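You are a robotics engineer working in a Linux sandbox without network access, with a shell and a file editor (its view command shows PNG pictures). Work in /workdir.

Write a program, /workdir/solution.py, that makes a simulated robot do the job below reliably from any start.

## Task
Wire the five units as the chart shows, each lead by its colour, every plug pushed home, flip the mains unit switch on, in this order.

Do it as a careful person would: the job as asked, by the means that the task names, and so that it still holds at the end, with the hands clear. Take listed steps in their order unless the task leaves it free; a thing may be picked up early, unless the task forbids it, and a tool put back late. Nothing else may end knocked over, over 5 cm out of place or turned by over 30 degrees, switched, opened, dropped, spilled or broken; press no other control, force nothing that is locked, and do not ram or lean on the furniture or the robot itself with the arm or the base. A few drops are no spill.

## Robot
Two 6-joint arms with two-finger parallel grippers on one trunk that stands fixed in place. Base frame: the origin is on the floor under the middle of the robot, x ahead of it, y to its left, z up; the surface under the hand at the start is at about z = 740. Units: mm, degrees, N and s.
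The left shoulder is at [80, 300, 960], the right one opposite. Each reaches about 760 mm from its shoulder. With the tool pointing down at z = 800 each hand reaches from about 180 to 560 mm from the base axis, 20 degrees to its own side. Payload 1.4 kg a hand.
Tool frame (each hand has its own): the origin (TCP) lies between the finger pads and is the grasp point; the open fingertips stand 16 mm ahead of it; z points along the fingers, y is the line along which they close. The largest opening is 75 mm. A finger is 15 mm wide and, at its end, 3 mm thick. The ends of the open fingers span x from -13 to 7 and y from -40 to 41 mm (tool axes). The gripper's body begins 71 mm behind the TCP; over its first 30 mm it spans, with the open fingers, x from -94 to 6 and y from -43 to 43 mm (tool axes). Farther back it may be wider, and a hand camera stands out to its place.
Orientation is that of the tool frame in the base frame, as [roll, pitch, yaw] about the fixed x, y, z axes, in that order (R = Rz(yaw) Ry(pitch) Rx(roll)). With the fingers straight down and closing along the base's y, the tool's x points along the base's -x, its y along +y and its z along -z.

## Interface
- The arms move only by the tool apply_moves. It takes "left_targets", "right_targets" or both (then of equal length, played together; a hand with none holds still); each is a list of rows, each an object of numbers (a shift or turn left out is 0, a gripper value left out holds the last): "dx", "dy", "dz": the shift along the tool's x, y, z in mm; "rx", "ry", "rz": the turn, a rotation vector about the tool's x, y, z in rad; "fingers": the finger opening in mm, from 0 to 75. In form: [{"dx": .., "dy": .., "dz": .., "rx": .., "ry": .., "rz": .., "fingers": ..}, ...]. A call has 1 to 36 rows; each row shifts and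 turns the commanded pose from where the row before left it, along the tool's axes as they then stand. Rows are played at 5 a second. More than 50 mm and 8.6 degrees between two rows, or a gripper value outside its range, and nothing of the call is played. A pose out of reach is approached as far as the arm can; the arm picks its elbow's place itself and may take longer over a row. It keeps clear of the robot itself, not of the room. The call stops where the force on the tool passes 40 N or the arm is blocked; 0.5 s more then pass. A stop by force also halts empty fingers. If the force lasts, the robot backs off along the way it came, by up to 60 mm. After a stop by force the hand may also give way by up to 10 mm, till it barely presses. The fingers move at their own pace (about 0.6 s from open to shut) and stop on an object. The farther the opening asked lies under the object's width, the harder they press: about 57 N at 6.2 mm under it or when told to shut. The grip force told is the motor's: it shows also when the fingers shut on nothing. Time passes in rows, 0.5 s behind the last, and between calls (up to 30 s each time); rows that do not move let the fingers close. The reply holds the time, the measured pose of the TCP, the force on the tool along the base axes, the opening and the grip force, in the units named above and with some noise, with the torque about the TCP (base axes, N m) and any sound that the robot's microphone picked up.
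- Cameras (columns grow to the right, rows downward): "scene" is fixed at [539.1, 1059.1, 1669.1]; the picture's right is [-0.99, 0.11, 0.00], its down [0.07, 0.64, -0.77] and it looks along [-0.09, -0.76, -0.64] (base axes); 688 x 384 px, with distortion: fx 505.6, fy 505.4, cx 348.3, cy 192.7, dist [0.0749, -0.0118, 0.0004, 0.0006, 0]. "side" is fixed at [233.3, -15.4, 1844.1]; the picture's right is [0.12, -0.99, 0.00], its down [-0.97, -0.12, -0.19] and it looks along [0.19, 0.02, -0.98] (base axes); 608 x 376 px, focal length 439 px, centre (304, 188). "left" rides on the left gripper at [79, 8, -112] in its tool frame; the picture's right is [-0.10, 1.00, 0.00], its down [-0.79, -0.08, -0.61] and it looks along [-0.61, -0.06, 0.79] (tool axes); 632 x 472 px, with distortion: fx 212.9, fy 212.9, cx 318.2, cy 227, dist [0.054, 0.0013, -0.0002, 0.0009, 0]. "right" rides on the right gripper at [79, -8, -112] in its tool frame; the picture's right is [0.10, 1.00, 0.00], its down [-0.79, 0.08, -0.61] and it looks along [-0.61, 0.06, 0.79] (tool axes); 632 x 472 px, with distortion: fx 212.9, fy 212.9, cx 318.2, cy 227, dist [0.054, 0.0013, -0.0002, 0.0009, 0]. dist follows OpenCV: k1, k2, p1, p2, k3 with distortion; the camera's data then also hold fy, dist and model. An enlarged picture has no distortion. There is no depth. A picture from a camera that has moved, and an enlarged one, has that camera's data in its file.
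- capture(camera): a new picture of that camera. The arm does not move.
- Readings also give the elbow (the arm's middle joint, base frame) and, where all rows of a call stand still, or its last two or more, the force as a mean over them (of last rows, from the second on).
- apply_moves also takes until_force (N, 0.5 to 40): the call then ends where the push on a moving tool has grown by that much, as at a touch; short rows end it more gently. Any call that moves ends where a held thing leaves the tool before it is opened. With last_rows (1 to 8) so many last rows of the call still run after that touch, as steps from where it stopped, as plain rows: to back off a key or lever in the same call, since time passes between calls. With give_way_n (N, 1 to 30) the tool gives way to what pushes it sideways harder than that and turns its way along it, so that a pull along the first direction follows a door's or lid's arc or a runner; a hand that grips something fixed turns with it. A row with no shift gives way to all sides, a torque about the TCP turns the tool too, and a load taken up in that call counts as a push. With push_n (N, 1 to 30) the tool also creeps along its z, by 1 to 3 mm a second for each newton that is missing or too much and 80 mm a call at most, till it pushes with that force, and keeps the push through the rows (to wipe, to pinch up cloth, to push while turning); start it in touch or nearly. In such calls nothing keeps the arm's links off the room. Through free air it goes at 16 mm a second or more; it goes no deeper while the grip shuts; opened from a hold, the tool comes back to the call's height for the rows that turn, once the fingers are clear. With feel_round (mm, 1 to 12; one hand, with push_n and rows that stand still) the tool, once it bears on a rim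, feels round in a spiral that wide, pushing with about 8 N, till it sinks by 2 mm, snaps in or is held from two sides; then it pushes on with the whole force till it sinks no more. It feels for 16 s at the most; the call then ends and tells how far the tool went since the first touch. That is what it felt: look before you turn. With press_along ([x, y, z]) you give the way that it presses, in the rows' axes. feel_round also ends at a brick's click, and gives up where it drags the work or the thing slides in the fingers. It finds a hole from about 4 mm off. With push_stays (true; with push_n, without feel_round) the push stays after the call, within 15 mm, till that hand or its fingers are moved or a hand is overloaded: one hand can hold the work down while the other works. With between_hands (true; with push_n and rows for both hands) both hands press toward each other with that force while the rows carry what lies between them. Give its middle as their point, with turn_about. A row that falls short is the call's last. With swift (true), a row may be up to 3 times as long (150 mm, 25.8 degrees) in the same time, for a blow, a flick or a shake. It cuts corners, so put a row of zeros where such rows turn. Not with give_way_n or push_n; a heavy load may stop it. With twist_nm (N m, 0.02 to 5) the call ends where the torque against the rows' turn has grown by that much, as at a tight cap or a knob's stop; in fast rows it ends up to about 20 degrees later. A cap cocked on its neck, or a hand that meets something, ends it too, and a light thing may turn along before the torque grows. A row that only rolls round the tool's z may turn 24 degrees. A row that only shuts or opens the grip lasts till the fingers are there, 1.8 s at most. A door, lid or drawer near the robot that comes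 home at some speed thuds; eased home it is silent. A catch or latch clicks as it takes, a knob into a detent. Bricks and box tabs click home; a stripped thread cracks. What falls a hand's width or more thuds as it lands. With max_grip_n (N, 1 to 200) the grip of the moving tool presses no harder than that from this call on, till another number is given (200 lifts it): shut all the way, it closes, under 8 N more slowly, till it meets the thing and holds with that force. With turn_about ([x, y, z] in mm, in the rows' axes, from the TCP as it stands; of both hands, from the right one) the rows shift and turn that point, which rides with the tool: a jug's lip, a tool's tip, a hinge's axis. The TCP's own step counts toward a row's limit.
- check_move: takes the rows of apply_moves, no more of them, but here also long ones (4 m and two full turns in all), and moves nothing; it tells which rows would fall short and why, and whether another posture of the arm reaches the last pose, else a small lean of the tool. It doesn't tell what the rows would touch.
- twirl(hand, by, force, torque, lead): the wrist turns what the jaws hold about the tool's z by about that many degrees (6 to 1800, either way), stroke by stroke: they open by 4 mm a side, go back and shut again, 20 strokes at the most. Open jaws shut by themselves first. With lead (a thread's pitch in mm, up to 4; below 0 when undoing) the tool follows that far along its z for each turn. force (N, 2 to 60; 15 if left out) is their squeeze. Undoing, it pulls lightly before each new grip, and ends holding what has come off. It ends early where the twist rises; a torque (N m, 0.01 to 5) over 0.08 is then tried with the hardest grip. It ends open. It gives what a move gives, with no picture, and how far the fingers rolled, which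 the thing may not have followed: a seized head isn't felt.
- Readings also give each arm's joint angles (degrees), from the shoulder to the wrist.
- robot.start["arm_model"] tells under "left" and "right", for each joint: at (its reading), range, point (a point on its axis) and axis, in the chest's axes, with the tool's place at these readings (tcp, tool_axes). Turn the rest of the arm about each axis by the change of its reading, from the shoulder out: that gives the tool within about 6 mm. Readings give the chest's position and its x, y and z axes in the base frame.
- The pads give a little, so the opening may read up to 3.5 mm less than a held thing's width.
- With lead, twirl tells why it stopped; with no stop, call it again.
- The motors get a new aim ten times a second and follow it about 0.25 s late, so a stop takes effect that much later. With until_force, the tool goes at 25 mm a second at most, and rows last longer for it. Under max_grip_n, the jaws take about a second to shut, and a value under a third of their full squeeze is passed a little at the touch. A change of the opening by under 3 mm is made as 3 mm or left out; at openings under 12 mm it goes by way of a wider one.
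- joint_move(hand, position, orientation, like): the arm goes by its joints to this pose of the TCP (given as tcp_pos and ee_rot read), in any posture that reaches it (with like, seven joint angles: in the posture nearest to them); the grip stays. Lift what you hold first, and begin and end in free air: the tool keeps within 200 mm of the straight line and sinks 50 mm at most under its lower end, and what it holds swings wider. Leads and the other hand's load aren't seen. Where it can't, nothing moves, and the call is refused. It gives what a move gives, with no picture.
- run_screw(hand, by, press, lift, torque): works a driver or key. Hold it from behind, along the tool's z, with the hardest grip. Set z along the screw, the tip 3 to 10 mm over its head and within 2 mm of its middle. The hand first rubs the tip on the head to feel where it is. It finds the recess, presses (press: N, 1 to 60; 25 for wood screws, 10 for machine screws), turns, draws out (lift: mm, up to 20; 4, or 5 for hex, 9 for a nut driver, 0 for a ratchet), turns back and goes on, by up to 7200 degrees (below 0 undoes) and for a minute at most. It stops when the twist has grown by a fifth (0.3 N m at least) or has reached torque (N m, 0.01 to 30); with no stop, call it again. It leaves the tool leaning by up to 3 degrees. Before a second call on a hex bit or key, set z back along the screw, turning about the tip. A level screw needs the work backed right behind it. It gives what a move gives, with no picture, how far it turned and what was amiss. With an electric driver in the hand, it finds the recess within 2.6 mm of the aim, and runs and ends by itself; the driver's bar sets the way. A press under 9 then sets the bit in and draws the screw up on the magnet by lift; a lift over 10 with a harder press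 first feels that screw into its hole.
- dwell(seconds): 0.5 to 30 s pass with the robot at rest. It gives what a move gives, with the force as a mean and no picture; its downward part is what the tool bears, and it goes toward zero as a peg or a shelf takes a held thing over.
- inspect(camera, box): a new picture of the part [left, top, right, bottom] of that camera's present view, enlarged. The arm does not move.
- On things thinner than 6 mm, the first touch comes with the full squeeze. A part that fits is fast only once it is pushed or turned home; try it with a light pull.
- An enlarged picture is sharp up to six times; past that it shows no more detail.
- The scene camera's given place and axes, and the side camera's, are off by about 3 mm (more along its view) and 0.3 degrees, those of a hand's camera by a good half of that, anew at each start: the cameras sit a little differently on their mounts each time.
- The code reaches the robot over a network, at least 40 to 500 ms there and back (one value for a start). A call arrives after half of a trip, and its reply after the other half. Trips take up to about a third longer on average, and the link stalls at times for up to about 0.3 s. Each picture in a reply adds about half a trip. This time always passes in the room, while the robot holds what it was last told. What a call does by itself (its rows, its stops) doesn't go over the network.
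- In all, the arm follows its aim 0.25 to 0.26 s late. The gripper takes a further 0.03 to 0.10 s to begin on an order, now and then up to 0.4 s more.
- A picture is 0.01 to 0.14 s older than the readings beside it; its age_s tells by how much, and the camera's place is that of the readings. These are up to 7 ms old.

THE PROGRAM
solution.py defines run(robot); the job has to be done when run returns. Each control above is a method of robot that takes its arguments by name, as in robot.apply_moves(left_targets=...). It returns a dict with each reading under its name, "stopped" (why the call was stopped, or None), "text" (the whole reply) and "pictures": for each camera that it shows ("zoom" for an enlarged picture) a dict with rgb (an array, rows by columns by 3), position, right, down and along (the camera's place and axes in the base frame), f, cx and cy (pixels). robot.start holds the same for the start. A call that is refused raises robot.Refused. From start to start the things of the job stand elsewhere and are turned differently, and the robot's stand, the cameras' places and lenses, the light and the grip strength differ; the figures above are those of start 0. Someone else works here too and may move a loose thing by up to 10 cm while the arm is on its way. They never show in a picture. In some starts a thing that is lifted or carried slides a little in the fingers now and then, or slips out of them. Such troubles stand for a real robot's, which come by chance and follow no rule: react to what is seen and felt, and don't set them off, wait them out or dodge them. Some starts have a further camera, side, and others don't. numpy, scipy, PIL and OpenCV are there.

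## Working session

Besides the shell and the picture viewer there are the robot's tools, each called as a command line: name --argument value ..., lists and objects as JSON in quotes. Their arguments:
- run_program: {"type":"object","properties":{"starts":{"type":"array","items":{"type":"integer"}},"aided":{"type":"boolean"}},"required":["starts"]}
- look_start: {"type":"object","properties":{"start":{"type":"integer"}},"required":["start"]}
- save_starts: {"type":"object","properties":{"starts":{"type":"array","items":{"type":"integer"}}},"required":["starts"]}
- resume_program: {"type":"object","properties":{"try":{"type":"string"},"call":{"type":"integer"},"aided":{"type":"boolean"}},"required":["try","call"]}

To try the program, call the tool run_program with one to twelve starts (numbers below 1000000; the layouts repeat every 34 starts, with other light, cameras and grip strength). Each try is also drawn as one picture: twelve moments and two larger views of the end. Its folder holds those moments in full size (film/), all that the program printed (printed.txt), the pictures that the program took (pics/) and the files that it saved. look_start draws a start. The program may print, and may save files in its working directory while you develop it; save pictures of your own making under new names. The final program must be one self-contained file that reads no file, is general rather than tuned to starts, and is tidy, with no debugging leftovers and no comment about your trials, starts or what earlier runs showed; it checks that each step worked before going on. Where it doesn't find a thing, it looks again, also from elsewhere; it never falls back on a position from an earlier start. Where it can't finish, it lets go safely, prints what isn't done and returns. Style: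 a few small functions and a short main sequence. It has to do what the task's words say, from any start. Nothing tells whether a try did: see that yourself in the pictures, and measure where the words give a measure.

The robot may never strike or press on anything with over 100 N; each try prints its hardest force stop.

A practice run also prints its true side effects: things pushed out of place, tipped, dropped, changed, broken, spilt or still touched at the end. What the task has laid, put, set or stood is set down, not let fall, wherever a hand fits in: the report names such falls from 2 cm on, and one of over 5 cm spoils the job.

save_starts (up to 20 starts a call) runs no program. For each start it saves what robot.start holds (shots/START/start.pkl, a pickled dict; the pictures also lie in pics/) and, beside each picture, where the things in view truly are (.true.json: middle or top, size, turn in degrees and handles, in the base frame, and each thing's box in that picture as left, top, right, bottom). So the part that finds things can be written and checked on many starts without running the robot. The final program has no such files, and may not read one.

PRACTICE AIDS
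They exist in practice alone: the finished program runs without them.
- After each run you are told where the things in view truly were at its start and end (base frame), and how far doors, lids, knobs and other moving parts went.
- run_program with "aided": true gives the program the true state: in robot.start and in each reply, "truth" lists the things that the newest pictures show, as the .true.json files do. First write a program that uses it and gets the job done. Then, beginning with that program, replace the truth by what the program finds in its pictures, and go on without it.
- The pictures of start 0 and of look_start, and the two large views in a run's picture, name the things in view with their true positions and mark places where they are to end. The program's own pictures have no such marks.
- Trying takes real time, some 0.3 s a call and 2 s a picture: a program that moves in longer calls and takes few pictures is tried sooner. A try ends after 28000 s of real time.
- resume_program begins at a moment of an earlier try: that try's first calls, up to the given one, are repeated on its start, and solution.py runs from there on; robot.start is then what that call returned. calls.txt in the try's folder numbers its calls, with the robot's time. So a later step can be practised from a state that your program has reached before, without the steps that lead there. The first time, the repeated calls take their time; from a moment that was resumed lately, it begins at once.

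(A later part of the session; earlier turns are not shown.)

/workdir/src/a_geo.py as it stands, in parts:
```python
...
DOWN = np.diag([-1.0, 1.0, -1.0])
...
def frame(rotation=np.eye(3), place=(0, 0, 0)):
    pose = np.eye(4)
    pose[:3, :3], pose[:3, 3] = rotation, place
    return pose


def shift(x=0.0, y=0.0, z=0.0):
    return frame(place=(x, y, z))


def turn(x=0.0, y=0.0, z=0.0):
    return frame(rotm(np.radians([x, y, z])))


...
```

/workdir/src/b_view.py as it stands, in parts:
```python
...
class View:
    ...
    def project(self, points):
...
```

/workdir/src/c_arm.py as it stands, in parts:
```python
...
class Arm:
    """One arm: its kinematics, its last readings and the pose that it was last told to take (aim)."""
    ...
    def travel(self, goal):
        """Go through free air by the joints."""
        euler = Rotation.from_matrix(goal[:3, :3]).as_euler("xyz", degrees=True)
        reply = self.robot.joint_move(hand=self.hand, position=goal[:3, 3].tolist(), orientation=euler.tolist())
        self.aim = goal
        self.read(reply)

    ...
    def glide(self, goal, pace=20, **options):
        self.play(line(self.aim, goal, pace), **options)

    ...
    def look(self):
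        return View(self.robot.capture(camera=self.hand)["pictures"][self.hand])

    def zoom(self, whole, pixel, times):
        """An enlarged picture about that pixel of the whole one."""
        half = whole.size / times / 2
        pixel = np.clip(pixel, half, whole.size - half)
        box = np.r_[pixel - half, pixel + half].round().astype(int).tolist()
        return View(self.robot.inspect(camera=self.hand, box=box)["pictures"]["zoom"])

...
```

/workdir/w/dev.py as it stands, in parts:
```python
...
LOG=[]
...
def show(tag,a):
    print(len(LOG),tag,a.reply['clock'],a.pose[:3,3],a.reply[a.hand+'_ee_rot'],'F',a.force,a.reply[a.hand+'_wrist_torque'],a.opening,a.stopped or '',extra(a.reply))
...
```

```bash
cd /workdir && cat src/c_arm.py src/d_find.py
```

```text
# ---------------------------------------------------------------- the arms

JOINTS = [0, 1, 3, 4, 5, 6]
STIFFNESS = np.array([80, 80, 80, 10, 10, 10]) * 1e3  # N mm for each radian
SHAKE = np.radians([0.9, 1.6, -1.3, 1.6, 1.3, 1.3])  # frees every joint from its friction


class Arm:
    """One arm: its kinematics, its last readings and the pose that it was last told to take (aim)."""

    def __init__(self, robot, hand):
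        self.robot, self.hand, self.side = robot, hand, 1 if hand == "left" else -1
        model, chest = robot.start["arm_model"][hand], np.array(robot.start["chest position"])
        self.rest = np.radians(model["at"])[JOINTS]
        self.low, self.high = np.radians(model["range"])[JOINTS].T
        self.points = np.array(model["point"])[JOINTS] + chest
        self.axes = np.array([axis / norm(axis) for axis in np.array(model["axis"])[JOINTS]])
        self.rest_pose = frame(rotm(rotv(np.array(model["tool_axes"]).T)), model["tcp"] + chest)
        wrist = self.points[5] + self.axes[5] * ((self.points[4] - self.points[5]) @ self.axes[5])
        self.wrist = apply(inv(self.rest_pose), wrist)
        self.links = norm(np.diff([*self.points[1:4], wrist], axis=0), axis=1)
        self.zero = 0
        self.zero = self.rest - self.inverse(self.rest_pose)
        self.heard = ""
        self.read(robot.start)
        self.aim = self.pose

    def forward(self, angles):
        """The tool's pose at these joint angles, and the Jacobian."""
        pose, axes, points = np.eye(4), [], []
        for axis, point, angle in zip(self.axes, self.points, angles - self.rest):
            axes.append(pose[:3, :3] @ axis)
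            points.append(apply(pose, point))
            rotation = rotm(axis * angle)
            pose = pose @ frame(rotation, point - rotation @ point)
        pose = pose @ self.rest_pose
        return pose, np.c_[np.cross(axes, pose[:3, 3] - points), axes].T

    def inverse(self, poses):
        """The joint angles for one pose or many, whatever the joints' limits."""
        x, y, z = (poses[..., :3, :3] @ self.wrist + poses[..., :3, 3] - self.points[0]).T
        yaw = np.arctan2(y, x)
        hand = Rotation.from_rotvec(np.multiply.outer(yaw, (0, 0, -1))).as_matrix() @ poses[..., :3, :3] @ DOWN
        pitch, swing, roll = Rotation.from_matrix(hand).as_euler("YXZ").T
        (upper, fore, drop), shoulder = self.links, self.points[1] - self.points[0]
        out = np.hypot(x, y) - norm(shoulder[:2]) + drop * np.sin(pitch)
        up = z - shoulder[2] + drop * np.cos(pitch)
        bend = np.arccos(np.clip((out ** 2 + up ** 2 - upper ** 2 - fore ** 2) / (2 * upper * fore), -1, 1))
        lean = np.arctan2(out, up) - np.arctan2(fore * np.sin(bend), upper + fore * np.cos(bend))
        yaw, swing, roll = yaw * self.side, swing * self.side, roll * self.side
        return np.stack([-yaw, lean, bend, pitch - lean - bend, swing, roll], -1) + self.zero

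    def leeway(self, poses):
        """For each pose, by how many degrees the joints stay off their limits and the elbow off being straight."""
        angles = self.inverse(poses)
        room = np.minimum(angles - self.low - np.radians([0, 0, 28, 0, 12, 0]), self.high - angles)
        return np.degrees(room.min(-1))

    def read(self, reply):
        def own(name):
            return reply[f"{self.hand}_{name}"]
        self.pose = frame(Rotation.from_euler("xyz", own("ee_rot"), degrees=True).as_matrix(), own("tcp_pos"))
        self.force, self.opening, self.reply = np.array(own("ft_force")), own("width"), reply
        self.stopped = reply["stopped"]
        self.heard += " ".join(line for line in reply["text"].splitlines() if line.startswith("heard"))
        if self.stopped:
            self.aim = self.pose

    def travel(self, goal):
        """Go through free air by the joints."""
        euler = Rotation.from_matrix(goal[:3, :3]).as_euler("xyz", degrees=True)
        reply = self.robot.joint_move(hand=self.hand, position=goal[:3, 3].tolist(), orientation=euler.tolist())
        self.aim = goal
        self.read(reply)

    def play(self, poses, fingers=None, **options):
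        """Go through these poses, five a second."""
        for first in range(0, len(poses), 36):
            rows = []
            for pose in poses[first:first + 36]:
                step = gap(inv(self.aim) @ pose, np.eye(4))
                rows.append(dict(zip(("dx", "dy", "dz", "rx", "ry", "rz"), step.tolist())))
                self.aim = pose
            if fingers is not None:
                rows[0]["fingers"] = fingers
            self.read(self.robot.apply_moves(**{self.hand + "_targets": rows}, **options))
            if self.stopped:
                return

    def glide(self, goal, pace=20, **options):
        self.play(line(self.aim, goal, pace), **options)

    def grip(self, opening):
        self.play([self.aim], opening)

    def bent(self, pose, change):
        """The pose with the joints turned by that much."""
        angles = self.inverse(pose)
        return self.forward(angles + change)[0] @ inv(self.forward(angles)[0]) @ pose

    def shake(self, goal, rows=14, strength=1.0):
        """Poses that swing every joint about the goal, less and less, so that friction holds none aside."""
        sizes = np.linspace(strength, 0.3, rows) * (-1) ** np.arange(rows)
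        return [self.bent(goal, SHAKE * size) for size in sizes] + [goal]

    def pressing(self, pose, point, force):
        """The aim at which the soft joints, with the tool held at this pose, push on the point with that force."""
        load = np.r_[force, np.cross(point - pose[:3, 3], force)]
        return self.bent(pose, self.forward(self.inverse(pose))[1].T @ load / STIFFNESS)

    def look(self):
        return View(self.robot.capture(camera=self.hand)["pictures"][self.hand])

    def zoom(self, whole, pixel, times):
        """An enlarged picture about that pixel of the whole one."""
        half = whole.size / times / 2
        pixel = np.clip(pixel, half, whole.size - half)
        box = np.r_[pixel - half, pixel + half].round().astype(int).tolist()
        return View(self.robot.inspect(camera=self.hand, box=box)["pictures"]["zoom"])

    def hide_in(self, *views):
        for view, part in itertools.product(views, hand_parts(self.opening)):
            view.hide(apply(self.pose, part))


def line(start, goal, pace):
    """Poses along the straight way, no farther apart than the pace (mm)."""
    way = gap(goal, start)
    count = int(max(norm(way[:3]) / pace, norm(way[3:]) / min(0.13, pace / 100))) + 1
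    return [moved(start, way * (k + 1) / count) for k in range(count)]


def moved(pose, way):
    """The pose after a shift and a turn about its own origin, along the outer axes."""
    return frame(rotm(way[3:]) @ pose[:3, :3], pose[:3, 3] + way[:3])


# ---------------------------------------------------------------- finding things

def flat_poses(places):
    """Poses on the table from rows of x, y and heading."""
    poses = np.tile(shift(z=TABLE), (len(places), 1, 1))
    poses[:, :3, :3] = Rotation.from_euler("z", places[:, 2:], degrees=True).as_matrix()
    poses[:, :2, 3] = places[:, :2]
    return poses


def guess_row(views):
    """The row's pose at which the units' colours fit the pictures best."""
    likes = [{colour: likeness(view.rgb, colour) for colour in CHART} for view in views]
    best = np.array([520.0, 0, 0])
    for span in ((160, 200, 20), (20, 25, 4), (5, 6, 1.5)):
        places = best + corners(*(np.linspace(-1, 1, count) for count in (17, 17, 7))) * span
        poses, score = flat_poses(places), 0
        for y, width, depth, top, colour in UNITS.values():
            across, fill = y + np.linspace(-0.47, 0.47, 5) * width, np.array([0.06, 0.5, 0.94])
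            points = np.r_[corners(fill * depth, across, [top]), corners([0], across, fill * top)]
            for view, like in zip(views, likes):
                pixels = view.project(apply_all(poses, points))
                score = score + np.sqrt(0.05 + (sample(like[colour], pixels) * view.shows(pixels)).mean(1))
        best = places[score.argmax()]
    return flat_poses(best[None])[0]


def sight_row(views, expected, origin=(0, 0, 0), doubt=10):
    """Where a hand camera sees the row's point that is expected at this pose, and the share of edges that match.

    The first view is the whole picture, the others are enlarged parts. The camera may be turned by some degrees
    against its reading, and the row may be off by the doubt (mm)."""
    view, shape, spread = views[0], row_shape(origin), (15, 15, 15, 3, 3, 3)
    edges = shape(apply(inv(expected), view.eye))[0]
    edges = edges[view.shows(view.project(apply(expected, edges))).any(1)][::2]
    best = expected, 0.0
    for attempt in range(1, 5) if len(edges) > 8 else ():
        pivot = frame(view.pose[:3, :3], view.eye + (expected[:3, 3] - view.eye) * 0.3)
        scatter = np.array([doubt, doubt, doubt, 3, 3, 3]) * (0.7 + 0.3 * attempt)
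        pose = search(view, edges, expected, pivot, scatter, (3.5, 2.5, 1.8, 1.2))
        for reaches in ((6, 4, 3), (5, 3, 2)):
            pose, share = fit_edges([view], shape, pose, pose, spread, reaches)
        best = max(best, (pose, share), key=lambda fit: fit[1])
        if best[1] > 0.88:
            break
    return fit_edges(views, shape, best[0], best[0], spread, (4, 3, 2))


def sight_plug(view, colour, expected, scatter, held=False):
    """Where a close view shows a plug that is expected at this pose, and the share of its edges that match."""
    shape, scale = plug_shape(colour), view.f[0] / norm(expected[:3, 3] - view.eye)
    edges = shape(apply(inv(expected), view.eye))[0]
    blurs = scale * np.array((0.5, 0.35, 0.25, 0.18) if held else (1.5, 0.9, 0.55, 0.3))
    pose = search(view, edges, expected, expected, scatter, blurs, None if held else colour)
    return fit_edges([view], shape, pose, expected, scatter, (6, 4, 3, 3))


MAP_STEP = 2.0
MAP = np.stack(np.broadcast_arrays(*np.ogrid[150:680:MAP_STEP, -560:560:MAP_STEP], TABLE + 8), -1)


def colour_maps(views):
    """The table from above: how much each place looks like each lead's colour, and whether it is in sight."""
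    layers, seen = np.zeros(MAP.shape[:2] + (len(CHART) + 1,), np.float32), np.zeros(MAP.shape[:2], bool)
    for view in views:
        pixels = view.project(MAP)
        shown = view.shows(pixels)
        seen |= shown
        for k, image in enumerate([likeness(view.rgb, colour) for colour in CHART] + [view.tone.min(-1)]):
            layers[shown, k] = sample(cv2.GaussianBlur(image, (0, 0), 0.6), pixels)[shown]
    maps = dict(zip(CHART, np.moveaxis(layers, -1, 0).copy()))
    brighter = cv2.morphologyEx(layers[..., -1], cv2.MORPH_TOPHAT, cv2.getStructuringElement(cv2.MORPH_ELLIPSE, (13, 13)))
    maps["white"] *= np.clip(brighter / 0.25 - 0.4, 0, 1)  # not the table's sheen
    return maps, seen


def stencils(angle):
    """Averaging masks about a plug's middle: its body, its boot, and the places round it that lack its colour."""
    a, b = (np.mgrid[-20:21, -20:21] * MAP_STEP)
    x, y = a * np.cos(angle) + b * np.sin(angle), b * np.cos(angle) - a * np.sin(angle)
    zones = [(x, -11, 11, y, -5, 5), (x, -26, -14, y, -2, 2), (x, -12, 12, y, 10, 15), (x, -12, 12, y, -15, -10),
             (x, 19, 32, abs(y), -1, 8), (x, -30, -19, abs(y), 6, 11)]
    masks = [np.clip(np.minimum.reduce([u - u0, u1 - u, v - v0, v1 - v]) / MAP_STEP + 0.5, 0, 1)
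             for u, u0, u1, v, v0, v1 in zones]
    return [(mask / mask.sum()).astype(np.float32) for mask in masks]


HEADINGS = np.arange(-180, 180, 10)
STENCILS = np.array([stencils(np.radians(angle)) for angle in HEADINGS])


def plug_candidates(image):
    """The places of a colour map that could be a plug, as (score, pose)."""
    cells = np.argwhere((cv2.blur(image, (5, 5)) > 0.5) & (cv2.blur(image, (19, 19)) < 0.7))
    patches = np.lib.stride_tricks.sliding_window_view(np.pad(image, 20), (41, 41))[tuple(cells.T)]
    body, boot, *around = np.tensordot(STENCILS, patches, ((2, 3), (1, 2))).transpose(1, 2, 0)
    scores = body + 0.6 * np.minimum(boot, body) - 0.6 * np.max(around, 0) - np.mean(around, 0)
    return [(score.max(), shift(*MAP[tuple(cell)][:2], TABLE + RADIUS) @ turn(z=HEADINGS[score.argmax()]))
            for cell, score in zip(cells, scores) if score.max() > 0.8]


def best_plugs(candidates, count):
    """The best candidates that lie apart."""
    found = []
    for score, pose in sorted(candidates, key=lambda candidate: -candidate[0]):
        if len(found) < count and all(apart(pose, other) > 22 for _, other in found):
            found.append((score, pose))
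    return found
```

```bash
cd /workdir && cat src/e_plan.py w/dev.py w/dv.py w/mk.sh w/e5.py
```

```text
# ---------------------------------------------------------------- planning

OPENING = 26.0
CARRY = 39.0  # how far a plug is lifted
LANE = 105.0  # how far before the units a plug is carried along them
REACH = {"yellow": 150, "green": 170, "white": 195, "red": 195, "blue": 270}  # slack between a lead's boots


def grasp(tilt, lean=0, flip=0):
    """The tool's pose in the frame of a lying plug: leaning back and aside, a fingertip's corner at the table."""
    height = 0.5 - RADIUS + 6 * abs(np.sin(np.radians(tilt))) + 13 * abs(np.sin(np.radians(lean)))
    return shift(z=height) @ turn(z=180 * flip) @ turn(x=lean) @ turn(y=-tilt) @ frame(DOWN) @ shift(z=-16)


# Grips with what speaks against each: those that can push a plug in, and those that can move it on the table.
PUSH_GRIPS = [(grasp(40), 0), (grasp(46), 4), (grasp(34), 6)]
MOVE_GRIPS = [(grasp(tilt, lean, flip), abs(tilt - 20) / 8 + abs(lean) + 3 * flip)
              for tilt in (20, 40, 0, -18) for lean in (0, 14, -14, 28, -28) for flip in (0, 1)]


def hand_points():
    """Points on the fingers, the gripper's body, its camera and the wrist, in the tool's frame."""
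    parts = [corners(np.linspace(-94, 6, 5), np.linspace(-43, 43, 5), (-71, -100)),
             corners((64, 94), (-22, 0, 22), (-100, -135)), corners((-76, -12), (-32, 32), (-140, -200))]
    for z in np.linspace(16, -64, 11):
        front = np.interp(z, (-48, -42, -31, 16), (-93, -72, -50, -6))
        outer = OPENING / 2 + np.interp(z, (-50, -8, 16), (25, 7, 3))
        parts.append(corners(np.linspace(front, 6, 6), (-outer, outer), [z]))
    return np.concatenate(parts)


HAND = hand_points()


class Bench:
    """What is known of the table: the row of units, the filled sockets and what lies about."""

    def __init__(self, row):
        self.row, self.filled = row, set()
        self.loose = []  # (colour, pose)
        self.maps = {}

    def mouth(self, socket):
        return self.row @ shift(0, SOCKETS[socket], SOCKET_Z)

    def boxes(self):
        """What the hands keep off, in the row's frame: the units, what stands on them and the seated plugs."""
        tops = [[(12, y - 30, 0), (depth - 8, y + 30, top + 24)] for y, _, depth, top, _ in UNITS.values()]
        plugs = [np.array([(-42, -8, -8), (0, 8, 8)]) + (0, SOCKETS[name], SOCKET_Z) for name in self.filled]
        return np.array([*UNIT_BOXES, *tops, *plugs])

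    def clearance(self, poses):
        """For each pose of the tool, how far the hand stays off those boxes, the robot's trunk and the side wall."""
        points, boxes = apply_all(inv(self.row) @ poses, HAND)[:, :, None], self.boxes()
        off_boxes = np.maximum(boxes[:, 0] - points, points - boxes[:, 1]).max(-1).min((1, 2))
        return np.minimum.reduce([off_boxes, apply_all(poses, HAND)[..., 0].min(1) - 110, points[..., 1].min((1, 2)) + 620])

    def clutter(self, points, colour):
        """How much of these points is covered by leads of other colours."""
        cells = ((points[..., 1::-1] - MAP[0, 0, 1::-1]) / MAP_STEP)
        return sample(sum(image for name, image in self.maps.items() if name != colour), cells).mean(-1)

    def route(self, start, end):
        """The poses that a plug is carried through: up, out to the lane before the units, along it and in."""
        def lifted(pose, lane):
            back = max(0.0, (inv(self.row) @ pose)[0, 3] + LANE) if lane else 0.0
            return shift(*(-back * self.row[:2, 0]), self.row[2, 3] + RADIUS + CARRY - pose[2, 3]) @ pose
        return [lifted(start, False), lifted(start, True), lifted(end, True), lifted(end, False), end]

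    def fits(self, arm, poses):
        """For each pose of the tool, whether the arm gets there with room to spare."""
        across = np.minimum(poses[:, 1, 3] * arm.side, apply_all(poses, arm.wrist[None])[:, 0, 1] * arm.side)
        good = (arm.leeway(poses) > 7) & (across > -190)
        if good.any():
            good[good] = self.clearance(poses[good]) > 5
        return good

    def passable(self, arm, grip, start, end):
        """Whether the arm can take a plug with this grip and carry it from start to end."""
        stops = [shift(z=110) @ start, start, *self.route(start, end)]
        poses = [pose for a, b in zip(stops, stops[1:]) for pose in line(a, b, 25)]
        return self.fits(arm, np.array(poses) @ grip).all()


def before(mouth, colour, distance):
    """A plug's pose with its tip that far before a socket's mouth."""
    return mouth @ shift(-distance - PIN[colour] - SHOULDER)


def socket_for(bench, colour, plug):
    """The free socket for a plug, so that the two ends of its lead need not cross."""
    free = sorted(set(CHART[colour]) - bench.filled, key=SOCKETS.get)
    others = [pose for name, pose in bench.loose if name == colour and pose is not plug]
    divide = others[0][1, 3] if others else np.mean([bench.mouth(name)[1, 3] for name in free])
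    return free[-1] if plug[1, 3] > divide else free[0]


def pushers(bench, arms, colour, socket):
    """The arms and grips that can push a plug into this socket, the best first."""
    mouth = bench.mouth(socket)
    poses = np.array([before(mouth, colour, distance) for distance in (70, -PIN[colour])])
    options = [(cost - arm.side * mouth[1, 3] / 20, arm, grip) for arm in arms for grip, cost in PUSH_GRIPS
               if arm.leeway(poses @ grip).min() > 7 and arm.side * mouth[1, 3] > -110]
    return [option[1:] for option in sorted(options, key=lambda option: option[0])]


def plan_direct(bench, arms, colour, plug, socket):
    """An arm and a grip that take the plug from where it lies to its socket, or None."""
    end = before(bench.mouth(socket), colour, 25)
    for arm, grip in pushers(bench, arms, colour, socket):
        if bench.passable(arm, grip, plug, end):
            return arm, grip
    return None


def plan_move(bench, arms, colour, plug, socket):
    """An arm, a grip and a spot to lay the plug on so that it is easier to plug in from there, or None."""
    mouth = bench.mouth(socket)
    across = np.r_[mouth[1, 3] + np.arange(-240, 241, 40), plug[1, 3] + np.arange(-40, 41, 40)]
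    places = corners(mouth[0, 3] - np.arange(85, 240, 30), across, np.arange(-120, 121, 20))
    spots = flat_poses(places) @ shift(z=RADIUS)
    cost = (norm(spots[:, :2, 3] - plug[:2, 3], axis=1) / 12 + norm(spots[:, :2, 3] - mouth[:2, 3], axis=1) / 10
            + abs(places[:, 2]) / 5 + 120 * bench.clutter(apply_all(spots, FOOTPRINT), colour))
    ready = np.zeros(len(spots), bool)
    for arm, grip in pushers(bench, arms, colour, socket):
        ready |= np.min([arm.leeway(spots @ turn(z=swing) @ grip) for swing in (-25, 25)], 0) > 7
    cost += 60 * ~ready
    for anchor in set(CHART[colour]) & bench.filled:
        boots = apply_all(spots, np.array([(-23.0, 0, 0)]))[:, 0]
        cost += 3 * np.maximum(0, norm(boots - apply(bench.mouth(anchor), (-36, 0, 0)), axis=1) - REACH[colour])
    options = []
    for arm, (grip, dislike) in itertools.product(arms, MOVE_GRIPS):
        if bench.fits(arm, np.array([shift(z=z) @ plug @ grip for z in (0, 40, 110)])).all():
            good = np.flatnonzero(arm.leeway(spots @ grip) > 7)
            options += [(cost[k] + dislike, arm, grip, spots[k]) for k in good[np.argsort(cost[good])[:25]]]
    for _, arm, grip, spot in sorted(options, key=lambda option: option[0]):
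        if bench.passable(arm, grip, plug, spot):
            return arm, grip, spot
    return None


FOOTPRINT = corners(np.arange(-30.0, 41, 5), np.arange(-20, 21, 4), [0])
import time, pickle
np.set_printoptions(precision=2,suppress=True,linewidth=200)
LOG=[]
def d6(v): return np.asarray(v)*[1,1,1,57.3,57.3,57.3]
class Logged:
    """records every call"""
    def __init__(s,robot): s.r=robot; s.start=robot.start; s.Refused=robot.Refused; s.tag=''
    def __getattr__(s,n):
        def f(**k):
            r=getattr(s.r,n)(**k); c=dict(r)
            c['pictures']=pack(r)
            LOG.append(dict(call=n,args=k,tag=s.tag,reply=c))
            return r
        return f
def pack(r): return {k:{**v,'rgb':cv2.imencode('.jpg',v['rgb'],[1,97,cv2.IMWRITE_JPEG_SAMPLING_FACTOR,cv2.IMWRITE_JPEG_SAMPLING_FACTOR_444])[1]} for k,v in r.get('pictures',{}).items()}
def save_log(robot):
    pickle.dump([dict(call='start',args={},tag='',reply={**robot.start,'pictures':pack(robot.start)})]+LOG,open('log.pkl','wb'))
def extra(r):
    return ' | '.join(l for l in r['text'].split('\n') if not l.startswith(('left','right','chest','clock')))
def show(tag,a):
    print(len(LOG),tag,a.reply['clock'],a.pose[:3,3],a.reply[a.hand+'_ee_rot'],'F',a.force,a.reply[a.hand+'_wrist_torque'],a.opening,a.stopped or '',extra(a.reply))
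def run(robot):
    robot=Logged(robot); t0=time.time()
    try: main(robot)
    finally: save_log(robot); print('real',round(time.time()-t0))
import sys; sys.path.insert(0,'/workdir/w')
from pio import *; from mont import mont; from tr import truth
np.set_printoptions(precision=2,suppress=True,linewidth=200)
for f in sorted(glob.glob('/workdir/src/*.py')): exec(compile(open(f).read(),f,'exec'))
def rpose(r,h): return frame(Rotation.from_euler('xyz',r[h+'_ee_rot'],degrees=True).as_matrix(),r[h+'_tcp_pos'])
def d6(v): return np.asarray(v)*[1,1,1,57.3,57.3,57.3]
def draw(view,items,box=None,sc=1,text=''):
    im=cv2.resize(view.rgb[...,::-1],None,fx=sc,fy=sc,interpolation=cv2.INTER_CUBIC); im=(255*(im/255)**.8).astype(np.uint8)
    for shape,X,col in items:
        E,_=shape(apply(inv(X),view.eye)); P=apply(X,E); uv=view.project(P); uv=uv[view.shows(uv).all(1)]
        for a,b in (uv+.5)*sc-.5: cv2.line(im,tuple((a*16).astype(int).tolist()),tuple((b*16).astype(int).tolist()),col,1,cv2.LINE_AA,4)
    if box is not None: im=im[int(box[1]*sc):int(box[3]*sc),int(box[0]*sc):int(box[2]*sc)].copy()
    cv2.putText(im,text,(3,14),0,.5,(0,255,255),1,cv2.LINE_AA)
    return im
def views(L):
    last={}
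    for i,l in enumerate(L):
        r=l['reply']
        if 'left_tcp_pos' in r: last=r
        if l['call'] in('capture','inspect'):
            h=l['args']['camera']; v=View(list(r['pictures'].values())[0]); v.i=i; v.tag=l['tag']; v.call=l['call']; v.hand=h; v.truth=r.get('truth'); v.last=last
            if h in('left','right'):
                v.tool=rpose(last,h); v.width=last[h+'_width']
            yield v
def mask(v):
    for p in hand_parts(v.width): v.hide(apply(v.tool,p))
    return v
cd /workdir; cat src/*.py w/dev.py w/$1.py > solution.py; python3 -m pyflakes solution.py 2>/dev/null | head; python3 -c "import ast;ast.parse(open('solution.py').read())"
def zoom(arm,u,v,half):
    return View(arm.robot.inspect(camera=arm.hand,box=[u-half,v-half*3//4,u+half,v+half*3//4])['pictures']['zoom'])
def masked(arm,v):
    for p in hand_parts(arm.opening): v.hide(apply(arm.pose,p))
    return v
def measure(arm,colour,y,X0,P0,coarse):
    v=masked(arm,arm.look()); z6=zoom(arm,318,200,53); z3=masked(arm,zoom(arm,318,210,110))
    sh=row_shape((0,y,40)); ps=plug_shape(colour); B=X0
    if coarse:
        E,_=sh(apply(inv(X0),v.eye))
        poses=np.array([v.pose@turn(*a)@inv(v.pose)@X0 for a in corners(range(-8,9),range(-8,9),range(-6,7,3))])
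        B=poses[edge_scores(v,E,poses,2).argmax()]
    X,s=fit_edges([v],sh,B,B,(8,8,8,3,3,3),(6,4,3,2)); X,s=fit_edges([v,z3],sh,X,B,(8,8,8,3,3,3),(5,3,2))
    P0=arm.pose@P0; E,_=ps(apply(inv(P0),z6.eye))
    poses=np.array([P0@shift(x,0,z)@turn(y=a) for x,z,a in corners(range(-8,9,2),range(-4,5),range(-12,13,3))])
    B=poses[edge_scores(z6,E,poses,3,colour).argmax()]
    P,s2=fit_edges([z6],ps,B,P0,(5,2,3,2,8,2),(10,6,4,3,3))
    print(len(LOG),'  tip',d6(gap(inv(X)@P@shift(PIN[colour]),np.eye(4))),'inhand',d6(gap(grasp(38)@inv(arm.pose)@P,np.eye(4))),round(s,2),round(s2,2),[(t['centre'],t['yaw'],t['tilt']) for t in LOG[-1]['reply'].get('truth',[]) if t['name']==colour+' plug' and t['centre'][2]>760])
    return X,inv(arm.pose)@P
def settle(arm,goal,n=2):
    for k in range(n):
        arm.play(line(arm.aim,moved(goal,arm.bias),10)+arm.shake(moved(goal,arm.bias)))
        e=gap(goal,arm.pose); arm.bias=arm.bias+e*0.8; print('   settle err',d6(e),'bias',d6(arm.bias))
def pressing(arm,goal,point,force):
    q=arm.inverse(goal,arm.angles); T,J=arm.forward(q)
    return arm.forward(q+J.T@np.r_[force,np.cross(point-goal[:3,3],force)]/STIFFNESS)[0]@inv(T)@goal
def main(robot):
    truth=robot.start['truth']; arms={h:Arm(robot,h) for h in('left','right')}
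    sw=[t for t in truth if 'switch' in t['name']][0]['centre']; ROW=shift(sw[0]-47.3,sw[1]-8.5,740)
    for name,h,sel,sock,mode in(('yellow','left',-1,'START','ff'),('green','right',-1,'COIL','feel'),('blue','left',-1,'STEP','ff'),('red','right',1,'LOAD','feel')):
        arm=arms[h]; arm.bias=np.zeros(6); pin=PIN[name]; y=SOCKETS[sock]
        if name=='green': sel=1; sock='MOTOR'; y=SOCKETS[sock]
        t=[t for t in truth if t['name']==name+' plug' and np.cos(np.radians(t['yaw']))*sel>0][0]
        P=frame(rotm([0,0,np.radians(t['yaw']+90)]),t['centre'])@shift(t['size'][2]/2-pin)
        up=lambda z:shift(z=z)@P@grasp(38)
        robot.tag=(name,'pick'); arm.travel(up(110)); arm.glide(up(15),fingers=34); arm.glide(up(-8),4); arm.grip(0); show(name,arm)
        arm.glide(up(45)); H=inv(grasp(38)); X=ROW@shift(0,y,40)
        at=lambda d,dy=0,dz=0:X@shift(-pin+d,dy,dz)@inv(H)
        if name=='green': arm.glide(shift(-70,0,0)@up(45))
        arm.glide(at(-45)); arm.glide(at(-25)); arm.play(arm.shake(arm.aim)); robot.tag=(name,'front')
        X,H=measure(arm,name,y,X,H,True)
        settle(arm,at(-10)); X,H=measure(arm,name,y,X,H,False)
        settle(arm,at(-7),1); X,H=measure(arm,name,y,X,H,False)
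        robot.tag=(name,'in')
        if mode=='ff':
            for d in(-3,1,5):
                g=moved(at(d),arm.bias); arm.play(arm.shake(g,8,.9)); show(d,arm); print('     ',d6(gap(inv(X)@arm.pose@H@shift(pin),np.eye(4))))
            measure(arm,name,y,X,H,False)
            for F in(3,6,10,15,20,25,30):
                d=apply(inv(X)@arm.pose@H,(pin,0,0))[0]
                g=pressing(arm,moved(at(d),arm.bias),X[:3,3],X[:3,0]*F); arm.play(line(arm.aim,g,5)+[g]*2); show(F,arm); print('     ',d6(gap(inv(X)@arm.pose@H@shift(pin),np.eye(4))))
                if arm.stopped: break
            measure(arm,name,y,X,H,False)
            d=apply(inv(X)@arm.pose@H,(pin,0,0))[0]
            arm.glide(moved(at(d),arm.bias),10); show('relax',arm)
        else:
            if name=='red': settle(arm,at(-5,2,-1.5),1)
            along=(arm.pose[:3,:3].T@X[:3,0]).tolist()
            for k in range(2):
                arm.play([arm.aim]*10,push_n=25,press_along=along,**(dict(feel_round=5) if k==0 else {})); show('feel',arm); print('     ',d6(gap(inv(X)@arm.pose@H@shift(pin),np.eye(4))))
                measure(arm,name,y,X,H,False)
            print(robot.check_move(**{h+'_targets':[dict(dz=-1)]})['text'])
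        measure(arm,name,y,X,H,False)
        arm.grip(30); show('open',arm); arm.glide(shift(-30,0,60)@arm.aim); show('away',arm); arm.look()
        print([(t['centre'],t['yaw'],t['tilt']) for t in LOG[-1]['reply'].get('truth',[]) if t['name']==name+' plug'],X[:3,3])
        arm.travel(frame(DOWN,[380,300 if h=='left' else -300,900]))
```

View /workdir/start0/pics/000_side.png

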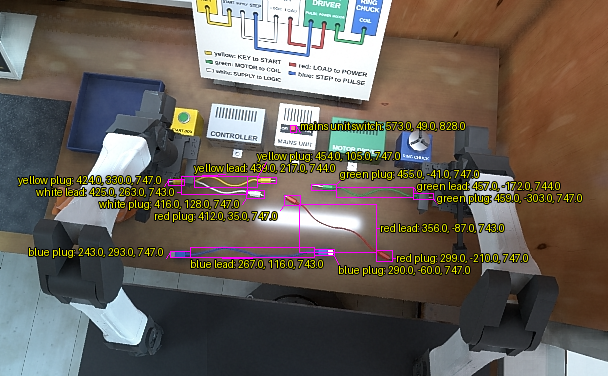

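```bash
cd /workdir && cat w/e8.py w/pio.py w/tr.py w/mont.py w/mp.py; ls runs runs/009* ; cat runs/009*0/printed.txt 2>/dev/null | cut -c1-220 | head -90
```

```text
def main(robot):
    for h in('left','right'):
        arm=Arm(robot,h); arm.travel(shift(310,210*arm.side,990)@turn(y=-12)@frame(DOWN)); arm.grip(0); robot.tag='survey'
    for h in('left','right'):
        robot.capture(camera=h); robot.inspect(camera=h,box=[158,0,474,236])
        for b in([106,30,317,188],[316,30,527,188]): robot.inspect(camera=h,box=b)
import json,cv2,numpy as np,pickle,glob
def loadpic(f):
    d=json.load(open(f[:-4]+'.json')); d={k:(np.array(v) if isinstance(v,list) else v) for k,v in d.items()}
    d['rgb']=cv2.imread(f)[...,::-1].copy(); return d
def loadlog(d):
    L=pickle.load(open((glob.glob(f'/workdir/runs/{d}/log.pkl') or glob.glob(f'/workdir/runs/{d}*/log.pkl'))[0],'rb'))
    for l in L:
        for p in l['reply']['pictures'].values(): p['rgb']=cv2.imdecode(p['rgb'],1)
    return L
def ray(p,u,v):
    d=p['along']+p['right']*(u-p['cx'])/p['f']+p['down']*(v-p['cy'])/p['f']; return d
def hit(p,u,v,ax,val):
    d=ray(p,u,v); return p['position']+d*(val-p['position'][ax])/d[ax]
import json,glob,sys
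import numpy as np
def truth(s):
    out=[]
    for f in glob.glob(f'/workdir/shots/{s}/pics/*.true.json'):
        for t in json.load(open(f))['things']:
            if not any(o['name']==t['name'] and o['centre']==t['centre'] for o in out): out.append(t)
    return out
if __name__=='__main__':
  for s in list(range(38))+[68,69]:
    T=truth(s)
    l=f'{s:2d} '
    for t in T:
        if 'switch' in t['name']: l+=f"sw {t['centre']} {t['axis']} "
    for c in 'yellow green white red blue'.split():
        l+=c[0]+':'
        for t in T:
            if t['name']==c+' plug': l+='(%d,%d,%d|%d)'%(*t['centre'],t['yaw'])
        l+=' '
    print(l, set(t['name'] for t in T if not any(k in t['name'] for k in('plug','lead','switch'))))
import pickle,sys,cv2,numpy as np
def mont(ims,cols):
    h=max(i.shape[0] for i in ims); w=max(i.shape[1] for i in ims)
    rows=(len(ims)+cols-1)//cols
    o=np.zeros((rows*h,cols*w,3),np.uint8)
    for k,i in enumerate(ims):
        o[k//cols*h:k//cols*h+i.shape[0],k%cols*w:k%cols*w+i.shape[1]]=i
    return o
if __name__=='__main__':
    cam=sys.argv[1]; ims=[]
    for s in sys.argv[2:]:
        d=pickle.load(open(f'shots/{s}/start.pkl','rb'))
        if cam not in d['pictures']: print('no',s); continue
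        im=d['pictures'][cam]['rgb'][...,::-1].copy()
        cv2.putText(im,s,(5,25),0,0.9,(0,255,255),2); ims.append(im)
    cv2.imwrite('w/m.png',mont(ims,3))
import sys,cv2,glob
sys.path.insert(0,'/workdir/w')
from mont import mont
import os
# usage: mp.py out cols scale files...
out,cols,sc=sys.argv[1],int(sys.argv[2]),float(sys.argv[3])
ims=[]
for f in sys.argv[4:]:
    im=cv2.imread(f); im=cv2.resize(im,None,fx=sc,fy=sc,interpolation=cv2.INTER_AREA if sc<1 else cv2.INTER_CUBIC)
    cv2.putText(im,os.path.basename(f)[:-4],(5,18),0,0.6,(0,255,255),2); ims.append(im)
cv2.imwrite(out,mont(ims,cols))
runs:
003_start0
004_start0
005_start0
006_start1
007_start1
008_start0
009_start0
010_start0
010_start2
010_start3
011_start0
012_start1
012_start11
012_start18
012_start3
012_start30
012_start7

runs/009_start0:
calls.txt
film
film.png
log.pkl
pics
printed.txt
solution.py
4 yellow 5.7 [454.7 115.6 756.3] [179.6, 37.9, 98.0] F [-1.5  0.3  1.3] [0.0, 0.03, 0.04] 12.7  
11   tip [-30.09   1.25   3.77  -0.02  -1.69   0.85] inhand [-0.23  0.84 -1.3  -0.65 -0.7  -0.36] 0.94 0.82 [([473.0, 235.0, 782.0], -89.0, 93)]
   settle err [ 0.9  -0.28  0.47 -0.07 -0.21  0.27] bias [ 0.72 -0.23  0.38 -0.06 -0.17  0.22]
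   settle err [ 1.8   0.12  1.17 -0.07 -0.11 -0.13] bias [ 2.17 -0.13  1.31 -0.11 -0.26  0.12]
16   tip [-12.73   0.18  -2.48   0.2    1.1    0.39] inhand [-1.22  1.35 -1.24 -0.6   0.19 -0.22] 0.93 0.8 [([492.0, 234.0, 777.0], -90.0, 91)]
   settle err [ 0.54 -0.32  0.71 -0.14 -0.   -0.01] bias [ 2.6  -0.39  1.88 -0.22 -0.26  0.11]
20   tip [-7.72 -1.97 -0.22  0.2  -0.51 -0.23] inhand [-0.9   1.11 -1.13 -0.49 -0.23 -0.22] 0.86 0.76 [([496.0, 232.0, 779.0], -90.0, 92)]
21 -3 28.6 [492.9 237.  784.6] [-179.7, 36.3, 179.5] F [-0.3  0.8 -0.5] [-0.01, 0.0, 0.04] 12.7  
      [-1.72  1.39  0.19 -0.22  0.08  0.16]
22 1 30.8 [495.1 236.1 784.8] [-179.8, 36.1, 179.3] F [-2.6  0.1 -0.6] [0.03, -0.09, 0.03] 12.7  
      [ 0.45  0.47  0.32 -0.13  0.28  0.03]
23 5 33.0 [496.2 235.9 785.4] [-179.8, 35.8, 179.2] F [-3.2  0.1  0.2] [-0.01, -0.04, 0.0] 12.7  
      [ 1.49  0.22  0.77 -0.13  0.58 -0.07]
26   tip [ 1.1   0.17  0.14 -0.32  0.61 -0.03] inhand [-1.03  1.18 -1.35 -0.74  0.13 -0.29] 0.85 0.75 [([506.0, 234.0, 780.0], -90.0, 91)]
27 3 35.7 [497.2 236.  786.2] [-179.7, 36.1, 179.3] F [-1.9 -0.5 -0.9] [0.02, 0.18, -0.05] 12.7  
      [ 2.52  0.34  1.77 -0.21  0.28 -0.03]
28 6 38.0 [498.9 235.9 786.2] [-179.6, 36.6, 179.4] F [-3.2 -0.3 -1.2] [0.06, 0.22, 0.01] 12.7  
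      [ 4.32  0.28  2.11 -0.29 -0.22 -0.  ]
29 10 40.6 [503.4 235.9 786.3] [-179.6, 37.5, 179.6] F [-10.3   0.4  -1.5] [0.01, 0.15, -0.01] 12.7  
      [ 8.98  0.47  2.85 -0.29 -1.12  0.19]
30 15 43.6 [507.1 235.9 787. ] [-179.6, 37.8, 179.7] F [-16.1   0.9  -2.1] [-0.03, 0.15, 0.03] 12.7  
      [12.72  0.59  3.82 -0.28 -1.42  0.29]
31 20 46.6 [512.5 235.9 788. ] [-179.7, 38.3, 179.7] F [-23.8   1.1   0. ] [-0.05, 0.15, -0.01] 12.7  heard: snap
      [18.18  0.73  5.25 -0.2  -1.92  0.34]
32 25 49.4 [507.2 235.7 785.9] [-179.7, 36.0, 179.2] F [ 2.2 -0.9 -4.8] [0.06, 0.26, -0.01] 12.7 stopped in row 11 (left hand): the arm was blocked; the commanded pose is now the measured one stops so far: 1 | stopped in
      [12.51  0.17  1.65 -0.21  0.38 -0.13]
35   tip [13.49  0.28 -0.13 -0.39  1.41 -0.51] inhand [-0.64  1.05 -1.12 -0.67  0.11 -0.24] 0.81 0.8 [([517.0, 234.0, 780.0], -90.0, 91)]
36 relax 55.3 [359.5 252.2 761.9] [177.7, 8.8, 176.0] F [ 6.9 -0.2  6.8] [0.0, -0.3, 0.02] 12.7  heard: pop | stops so far: 1
39   tip [-140.59   12.43  -31.27    4.32   25.28   -1.16] inhand [-0.57  0.79 -0.46 -0.07 -2.74 -0.03] 0.47 0.79 []
40 open 57.0 [336.5 256.2 756.3] [177.2, 3.8, 176.0] F [4.4 1.5 8.1] [-0.18, -0.14, 0.05] 29.5  stops so far: 1
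41 away 58.4 [308.  258.9 810.8] [176.5, -5.4, 175.7] F [ 0.2  0.9 -2.3] [0.04, -0.14, -0.03] 29.8  stops so far: 1
[([348.0, 411.0, 747.0], -36.0, 90), ([365.0, 216.0, 747.0], -133.0, 90)] [528.35 236.18 772.29]
47 green 65.4 [459.  -57.5 756.6] [-179.3, 37.8, -88.6] F [ 1.1 -0.6  1.8] [-0.07, 0.05, -0.03] 12.7  stops so far: 1
55   tip [-29.07   0.01  -5.6    2.46   8.32  -0.41] inhand [-1.07 -1.17  0.71  1.52  7.85  0.26] 0.78 0.66 [([466.0, -154.0, 779.0], -90.0, 90)]
   settle err [ 1.49  2.09  2.84  0.14 -0.38 -0.05] bias [ 1.19  1.67  2.28  0.11 -0.3  -0.04]
   settle err [-0.81 -1.21  0.54 -0.23  0.1  -0.01] bias [ 0.54  0.71  2.71 -0.07 -0.22 -0.05]
60   tip [-9.35  1.67  4.93 -0.86 -5.57  0.36] inhand [-0.69 -0.97  0.56  0.07 -0.28  0.39] 0.86 0.82 [([485.0, -152.0, 779.0], -90.0, 99)]
   settle err [ 1.45 -0.13 -0.31  0.22 -0.25 -0.1 ] bias [ 1.7   0.61  2.47  0.11 -0.42 -0.13]
64   tip [-8.03 -0.41 -0.2   0.64  0.4  -0.52] inhand [ 0.16 -1.77  0.78  1.02 -0.39 -0.09] 0.89 0.82 [([486.0, -154.0, 778.0], -90.0, 93)]
65 feel 98.5 [ 500.5 -155.3  789.7] [-175.7, 33.1, -176.0] F [-9.1  0.1  3.9] [-0.01, -0.04, -0.13] 12.7  the right tool went since the first touch: [9.0, -0.4, 0.7] | stops so far: 1
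      [21.99 -2.04 -3.98 -1.44  7.41  0.7 ]
68   tip [18.3  -0.07 -0.87 -1.8   2.57  0.92] inhand [-1.94 -1.56  2.21  0.64 -4.08  0.02] 0.88 0.82 [([514.0, -154.0, 780.0], -89.0, 90)]
69 feel 101.8 [ 504.6 -156.   789.8] [-175.1, 24.1, -175.4] F [-23.7  -1.1  10.6] [-0.04, -0.31, -0.31] 12.7  stops so far: 1
      [ 23.04  -2.7  -11.58  -2.47  16.35   1.3 ]
72   tip [18.66  0.02 -0.64 -2.69  2.53  1.24] inhand [ -3.1   -1.9    5.12   0.75 -13.38  -0.51] 0.83 0.79 [([515.0, -154.0, 780.0], -89.0, 90)]
every row is in reach
76   tip [21.14  0.43 -1.2  -2.93  1.28  1.6 ] inhand [ -0.45  -1.79   4.68   0.44 -14.91  -0.26] 0.84 0.77 [([515.0, -154.0, 780.0], -89.0, 90)]
77 open 104.3 [ 508.7 -150.3  790.3] [-175.8, 24.8, -175.0] F [-21.9  -0.4   8.4] [-0.18, -0.81, -0.27] 29.8  stops so far: 1
78 away 105.8 [ 517.6 -153.8  830.6] [-176.0, 31.4, -176.9] F [ 1.7  5.7 -4.3] [0.02, 0.14, -0.11] 29.8  stops so far: 1
[([515.0, -154.0, 780.0], -89.0, 90), ([430.0, -329.0, 747.0], -157.0, 90)] [ 528.58 -154.7   779.33]
84 blue 113.2 [289.9 -53.  756.4] [180.0, 38.4, 98.1] F [-1.5  0.6  2.3] [0.03, -0.03, 0.07] 14.2  stops so far: 1
91   tip [-34.26  -0.87   5.06   0.73  -1.74   1.33] inhand [-5.54  1.13 -1.47  0.3  -0.02  0.41] 0.88 0.88 [([470.0, 144.0, 784.0], -89.0, 92)]
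   settle err [ 3.14 -1.77  4.34 -0.3  -0.65 -0.04] bias [ 2.51 -1.41  3.47 -0.24 -0.52 -0.03]
   settle err [-2.46  0.13 -2.16  0.04  0.14 -0.01] bias [ 0.54 -1.31  1.75 -0.2  -0.41 -0.04]
96   tip [-7.05  0.92  0.61 -0.1   0.07  0.36] inhand [-5.68  1.21 -1.45  0.13 -0.19  0.53] 0.86 0.83 [([497.0, 147.0, 780.0], -90.0, 90)]
   settle err [ 2.59  0.04  1.46  0.08 -0.18  0.14] bias [ 2.62 -1.28  2.91 -0.14 -0.55  0.07]
100   tip [-10.07  -0.21  -1.33   0.06   1.54  -0.57] inhand [-5.58  1.77 -1.43  0.3  -0.02  0.48] 0.84 0.86 [([494.0, 146.0, 778.0], -91.0, 90)]
101 -3 136.6 [495.7 145.9 786.3] [-179.0, 37.9, 179.2] F [-0.1  0.4  0.4] [0.01, 0.1, -0.02] 13.9  stops so far: 1
      [-4.13 -0.95  1.82 -0.11 -0.17 -0.11]
102 1 138.8 [500.8 148.  785.1] [-179.2, 37.5, 179.3] F [-4.1  0.2  0.6] [0.05, 0.0, 0.02] 13.9  stops so far: 1
      [0.86 1.37 0.46 0.05 0.23 0.12]
103 5 141.0 [501.9 146.6 785.3] [-179.3, 37.2, 178.8] F [-4.7  2.2 -0.4] [-0.07, -0.04, -0.01] 13.9  stops so far: 1
      [ 1.93 -0.21  0.51  0.13  0.54 -0.32]
106   tip [ 2.88  0.21 -4.92  0.47  7.02  0.41] inhand [-4.68  1.47 -5.28  0.63  7.82  0.84] 0.88 0.68 [([506.0, 146.0, 780.0], -90.0, 91)]
107 3 143.7 [503.  147.5 786. ] [-179.2, 37.5, 179.1] F [-1.7  0.7 -0.6] [-0.06, 0.18, -0.06] 13.9  stops so far: 1
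      [ 3.07  0.8   1.37  0.05  0.23 -0.08]
108 6 146.0 [505.2 148.9 786.3] [-179.1, 37.9, 179.5] F [-3.1  0.1 -2.9] [0.05, 0.24, -0.04] 13.9  stops so far: 1
      [ 5.32  2.38  1.88 -0.03 -0.17  0.26]
109 10 148.6 [509.5 148.6 786.3] [-179.0, 38.8, 179.9] F [-8.1  0.1 -3.5] [0.0, 0.21, 0.02] 13.9  stops so far: 1
      [ 9.79  2.29  2.35 -0.1  -1.07  0.59]
110 15 151.6 [515.5 148.6 787. ] [-179.1, 39.4, -180.0] F [-13.5   1.   -2.2] [0.05, 0.3, 0.04] 13.9  heard: snap | stops so far: 1
      [15.89  2.47  3.38 -0.02 -1.67  0.74]
111 20 154.7 [517.9 148.7 788.2] [-179.2, 39.0, 179.9] F [-21.9   1.7  -2.9] [0.01, 0.29, 0.08] 13.9  stops so far: 1
      [18.21  2.59  4.39  0.06 -1.27  0.71]
112 25 157.6 [512.4 148.9 785.9] [-179.5, 37.1, 179.2] F [-0.1 -1.1 -4.2] [0.06, 0.17, -0.06] 13.9 stopped in row 12 (left hand): the arm was blocked; the commanded pose is now the measured one stops so far: 2 | stopped 
      [12.36  2.53  1.13  0.29  0.63  0.21]
115   tip [14.21  0.94  2.75  0.63 -6.15  1.8 ] inhand [-3.14  1.29 -0.54  0.65 -5.89  1.99] 0.84 0.68 [([516.0, 146.0, 780.0], -90.0, 91)]
116 relax 163.3 [377.8 176.4 761.5] [175.2, 12.6, 171.3] F [ 5.8 -0.2  8.5] [-0.06, -0.42, 0.06] 13.9  heard: pop | stops so far: 2
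119   tip [-127.77   27.44  -38.56    7.17   22.81   -4.7 ] inhand [-4.99  0.95 -2.09  0.49 -0.89  0.7 ] 0.53 0.92 []
120 open 165.1 [366.9 179.  759.2] [175.2, 10.2, 171.1] F [5.7 0.5 8. ] [-0.2, -0.11, 0.12] 29.8  stops so far: 2
121 away 166.5 [324.4 188.4 805.9] [173.6, -1.7, 170.0] F [ 1.2  0.1 -2.5] [0.07, -0.09, -0.03] 30.0  stops so far: 2
[([208.0, 381.0, 747.0], -25.0, 90), ([344.0, 186.0, 748.0], -80.0, 86)] [528.26 147.8  772.96]
127 red 173.5 [410.1  30.9 757.3] [-179.5, 38.6, -114.8] F [-1.8 -0.2  2. ] [-0.06, 0.03, -0.01] 12.7  stops so far: 2
134   tip [-27.9   -2.78  -2.66   0.78   1.06  -0.39] inhand [-0.81 -1.17  0.5   0.21  0.27  0.07] 0.9 0.77 [([476.0, 13.0, 777.0], -90.0, 90)]
   settle err [ 1.96  0.03  0.2   0.   -0.25 -0.18] bias [ 1.57  0.03  0.16  0.   -0.2  -0.15]
   settle err [-0.04  0.43  0.7   0.3   0.06 -0.03] bias [ 1.53  0.37  0.72  0.24 -0.16 -0.17]
139   tip [-6.78 -0.32 -1.13 -0.59 -1.56 -0.14] inhand [ 2.6  -1.31 -0.11 -0.04 -1.38  0.02] 0.85 0.73 [([494.0, 16.0, 779.0], -90.0, 91)]
   settle err [-1.87 -1.14 -2.25 -0.19  0.05  0.11] bias [ 0.04 -0.54 -1.08  0.09 -0.12 -0.09]
143   tip [-7.32 -0.2   2.13  0.54  1.36 -0.4 ] inhand [-0.31 -1.89  0.23  0.4   0.33 -0.04] 0.81 0.78 [([496.0, 16.0, 783.0], -90.0, 89)]
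   settle err [ 1.26  1.36  5.4   0.24 -0.34 -0.06] bias [ 1.04  0.55  3.24  0.29 -0.39 -0.14]
```

```bash
cd /workdir && cat > w/e9.py <<'EOF'
def main(robot):
    sw=[t for t in robot.start['truth'] if 'switch' in t['name']][0]; print(sw)
    arm=Arm(robot,'left'); c=np.array(sw['centre'])
    for tilt,up in((25,70),(25,35),(50,45)):
        arm.travel(shift(*c)@shift(z=up+60)@turn(y=-tilt)@frame(DOWN)); arm.glide(shift(*c)@shift(z=up)@turn(y=-tilt)@frame(DOWN),fingers=30); show('at',arm)
        w=arm.look(); arm.zoom(w,w.project(c),4); arm.glide(shift(z=60)@arm.aim)
    arm.travel(shift(*c)@shift(-30,70,120)@turn(z=-70)@turn(y=-25)@frame(DOWN)); w=arm.look(); arm.zoom(w,w.project(c),5)
    print([ (l['call'],list(l['reply']['pictures'])) for l in LOG])
EOF
sh w/mk.sh e9
```

```text
(no output)
```

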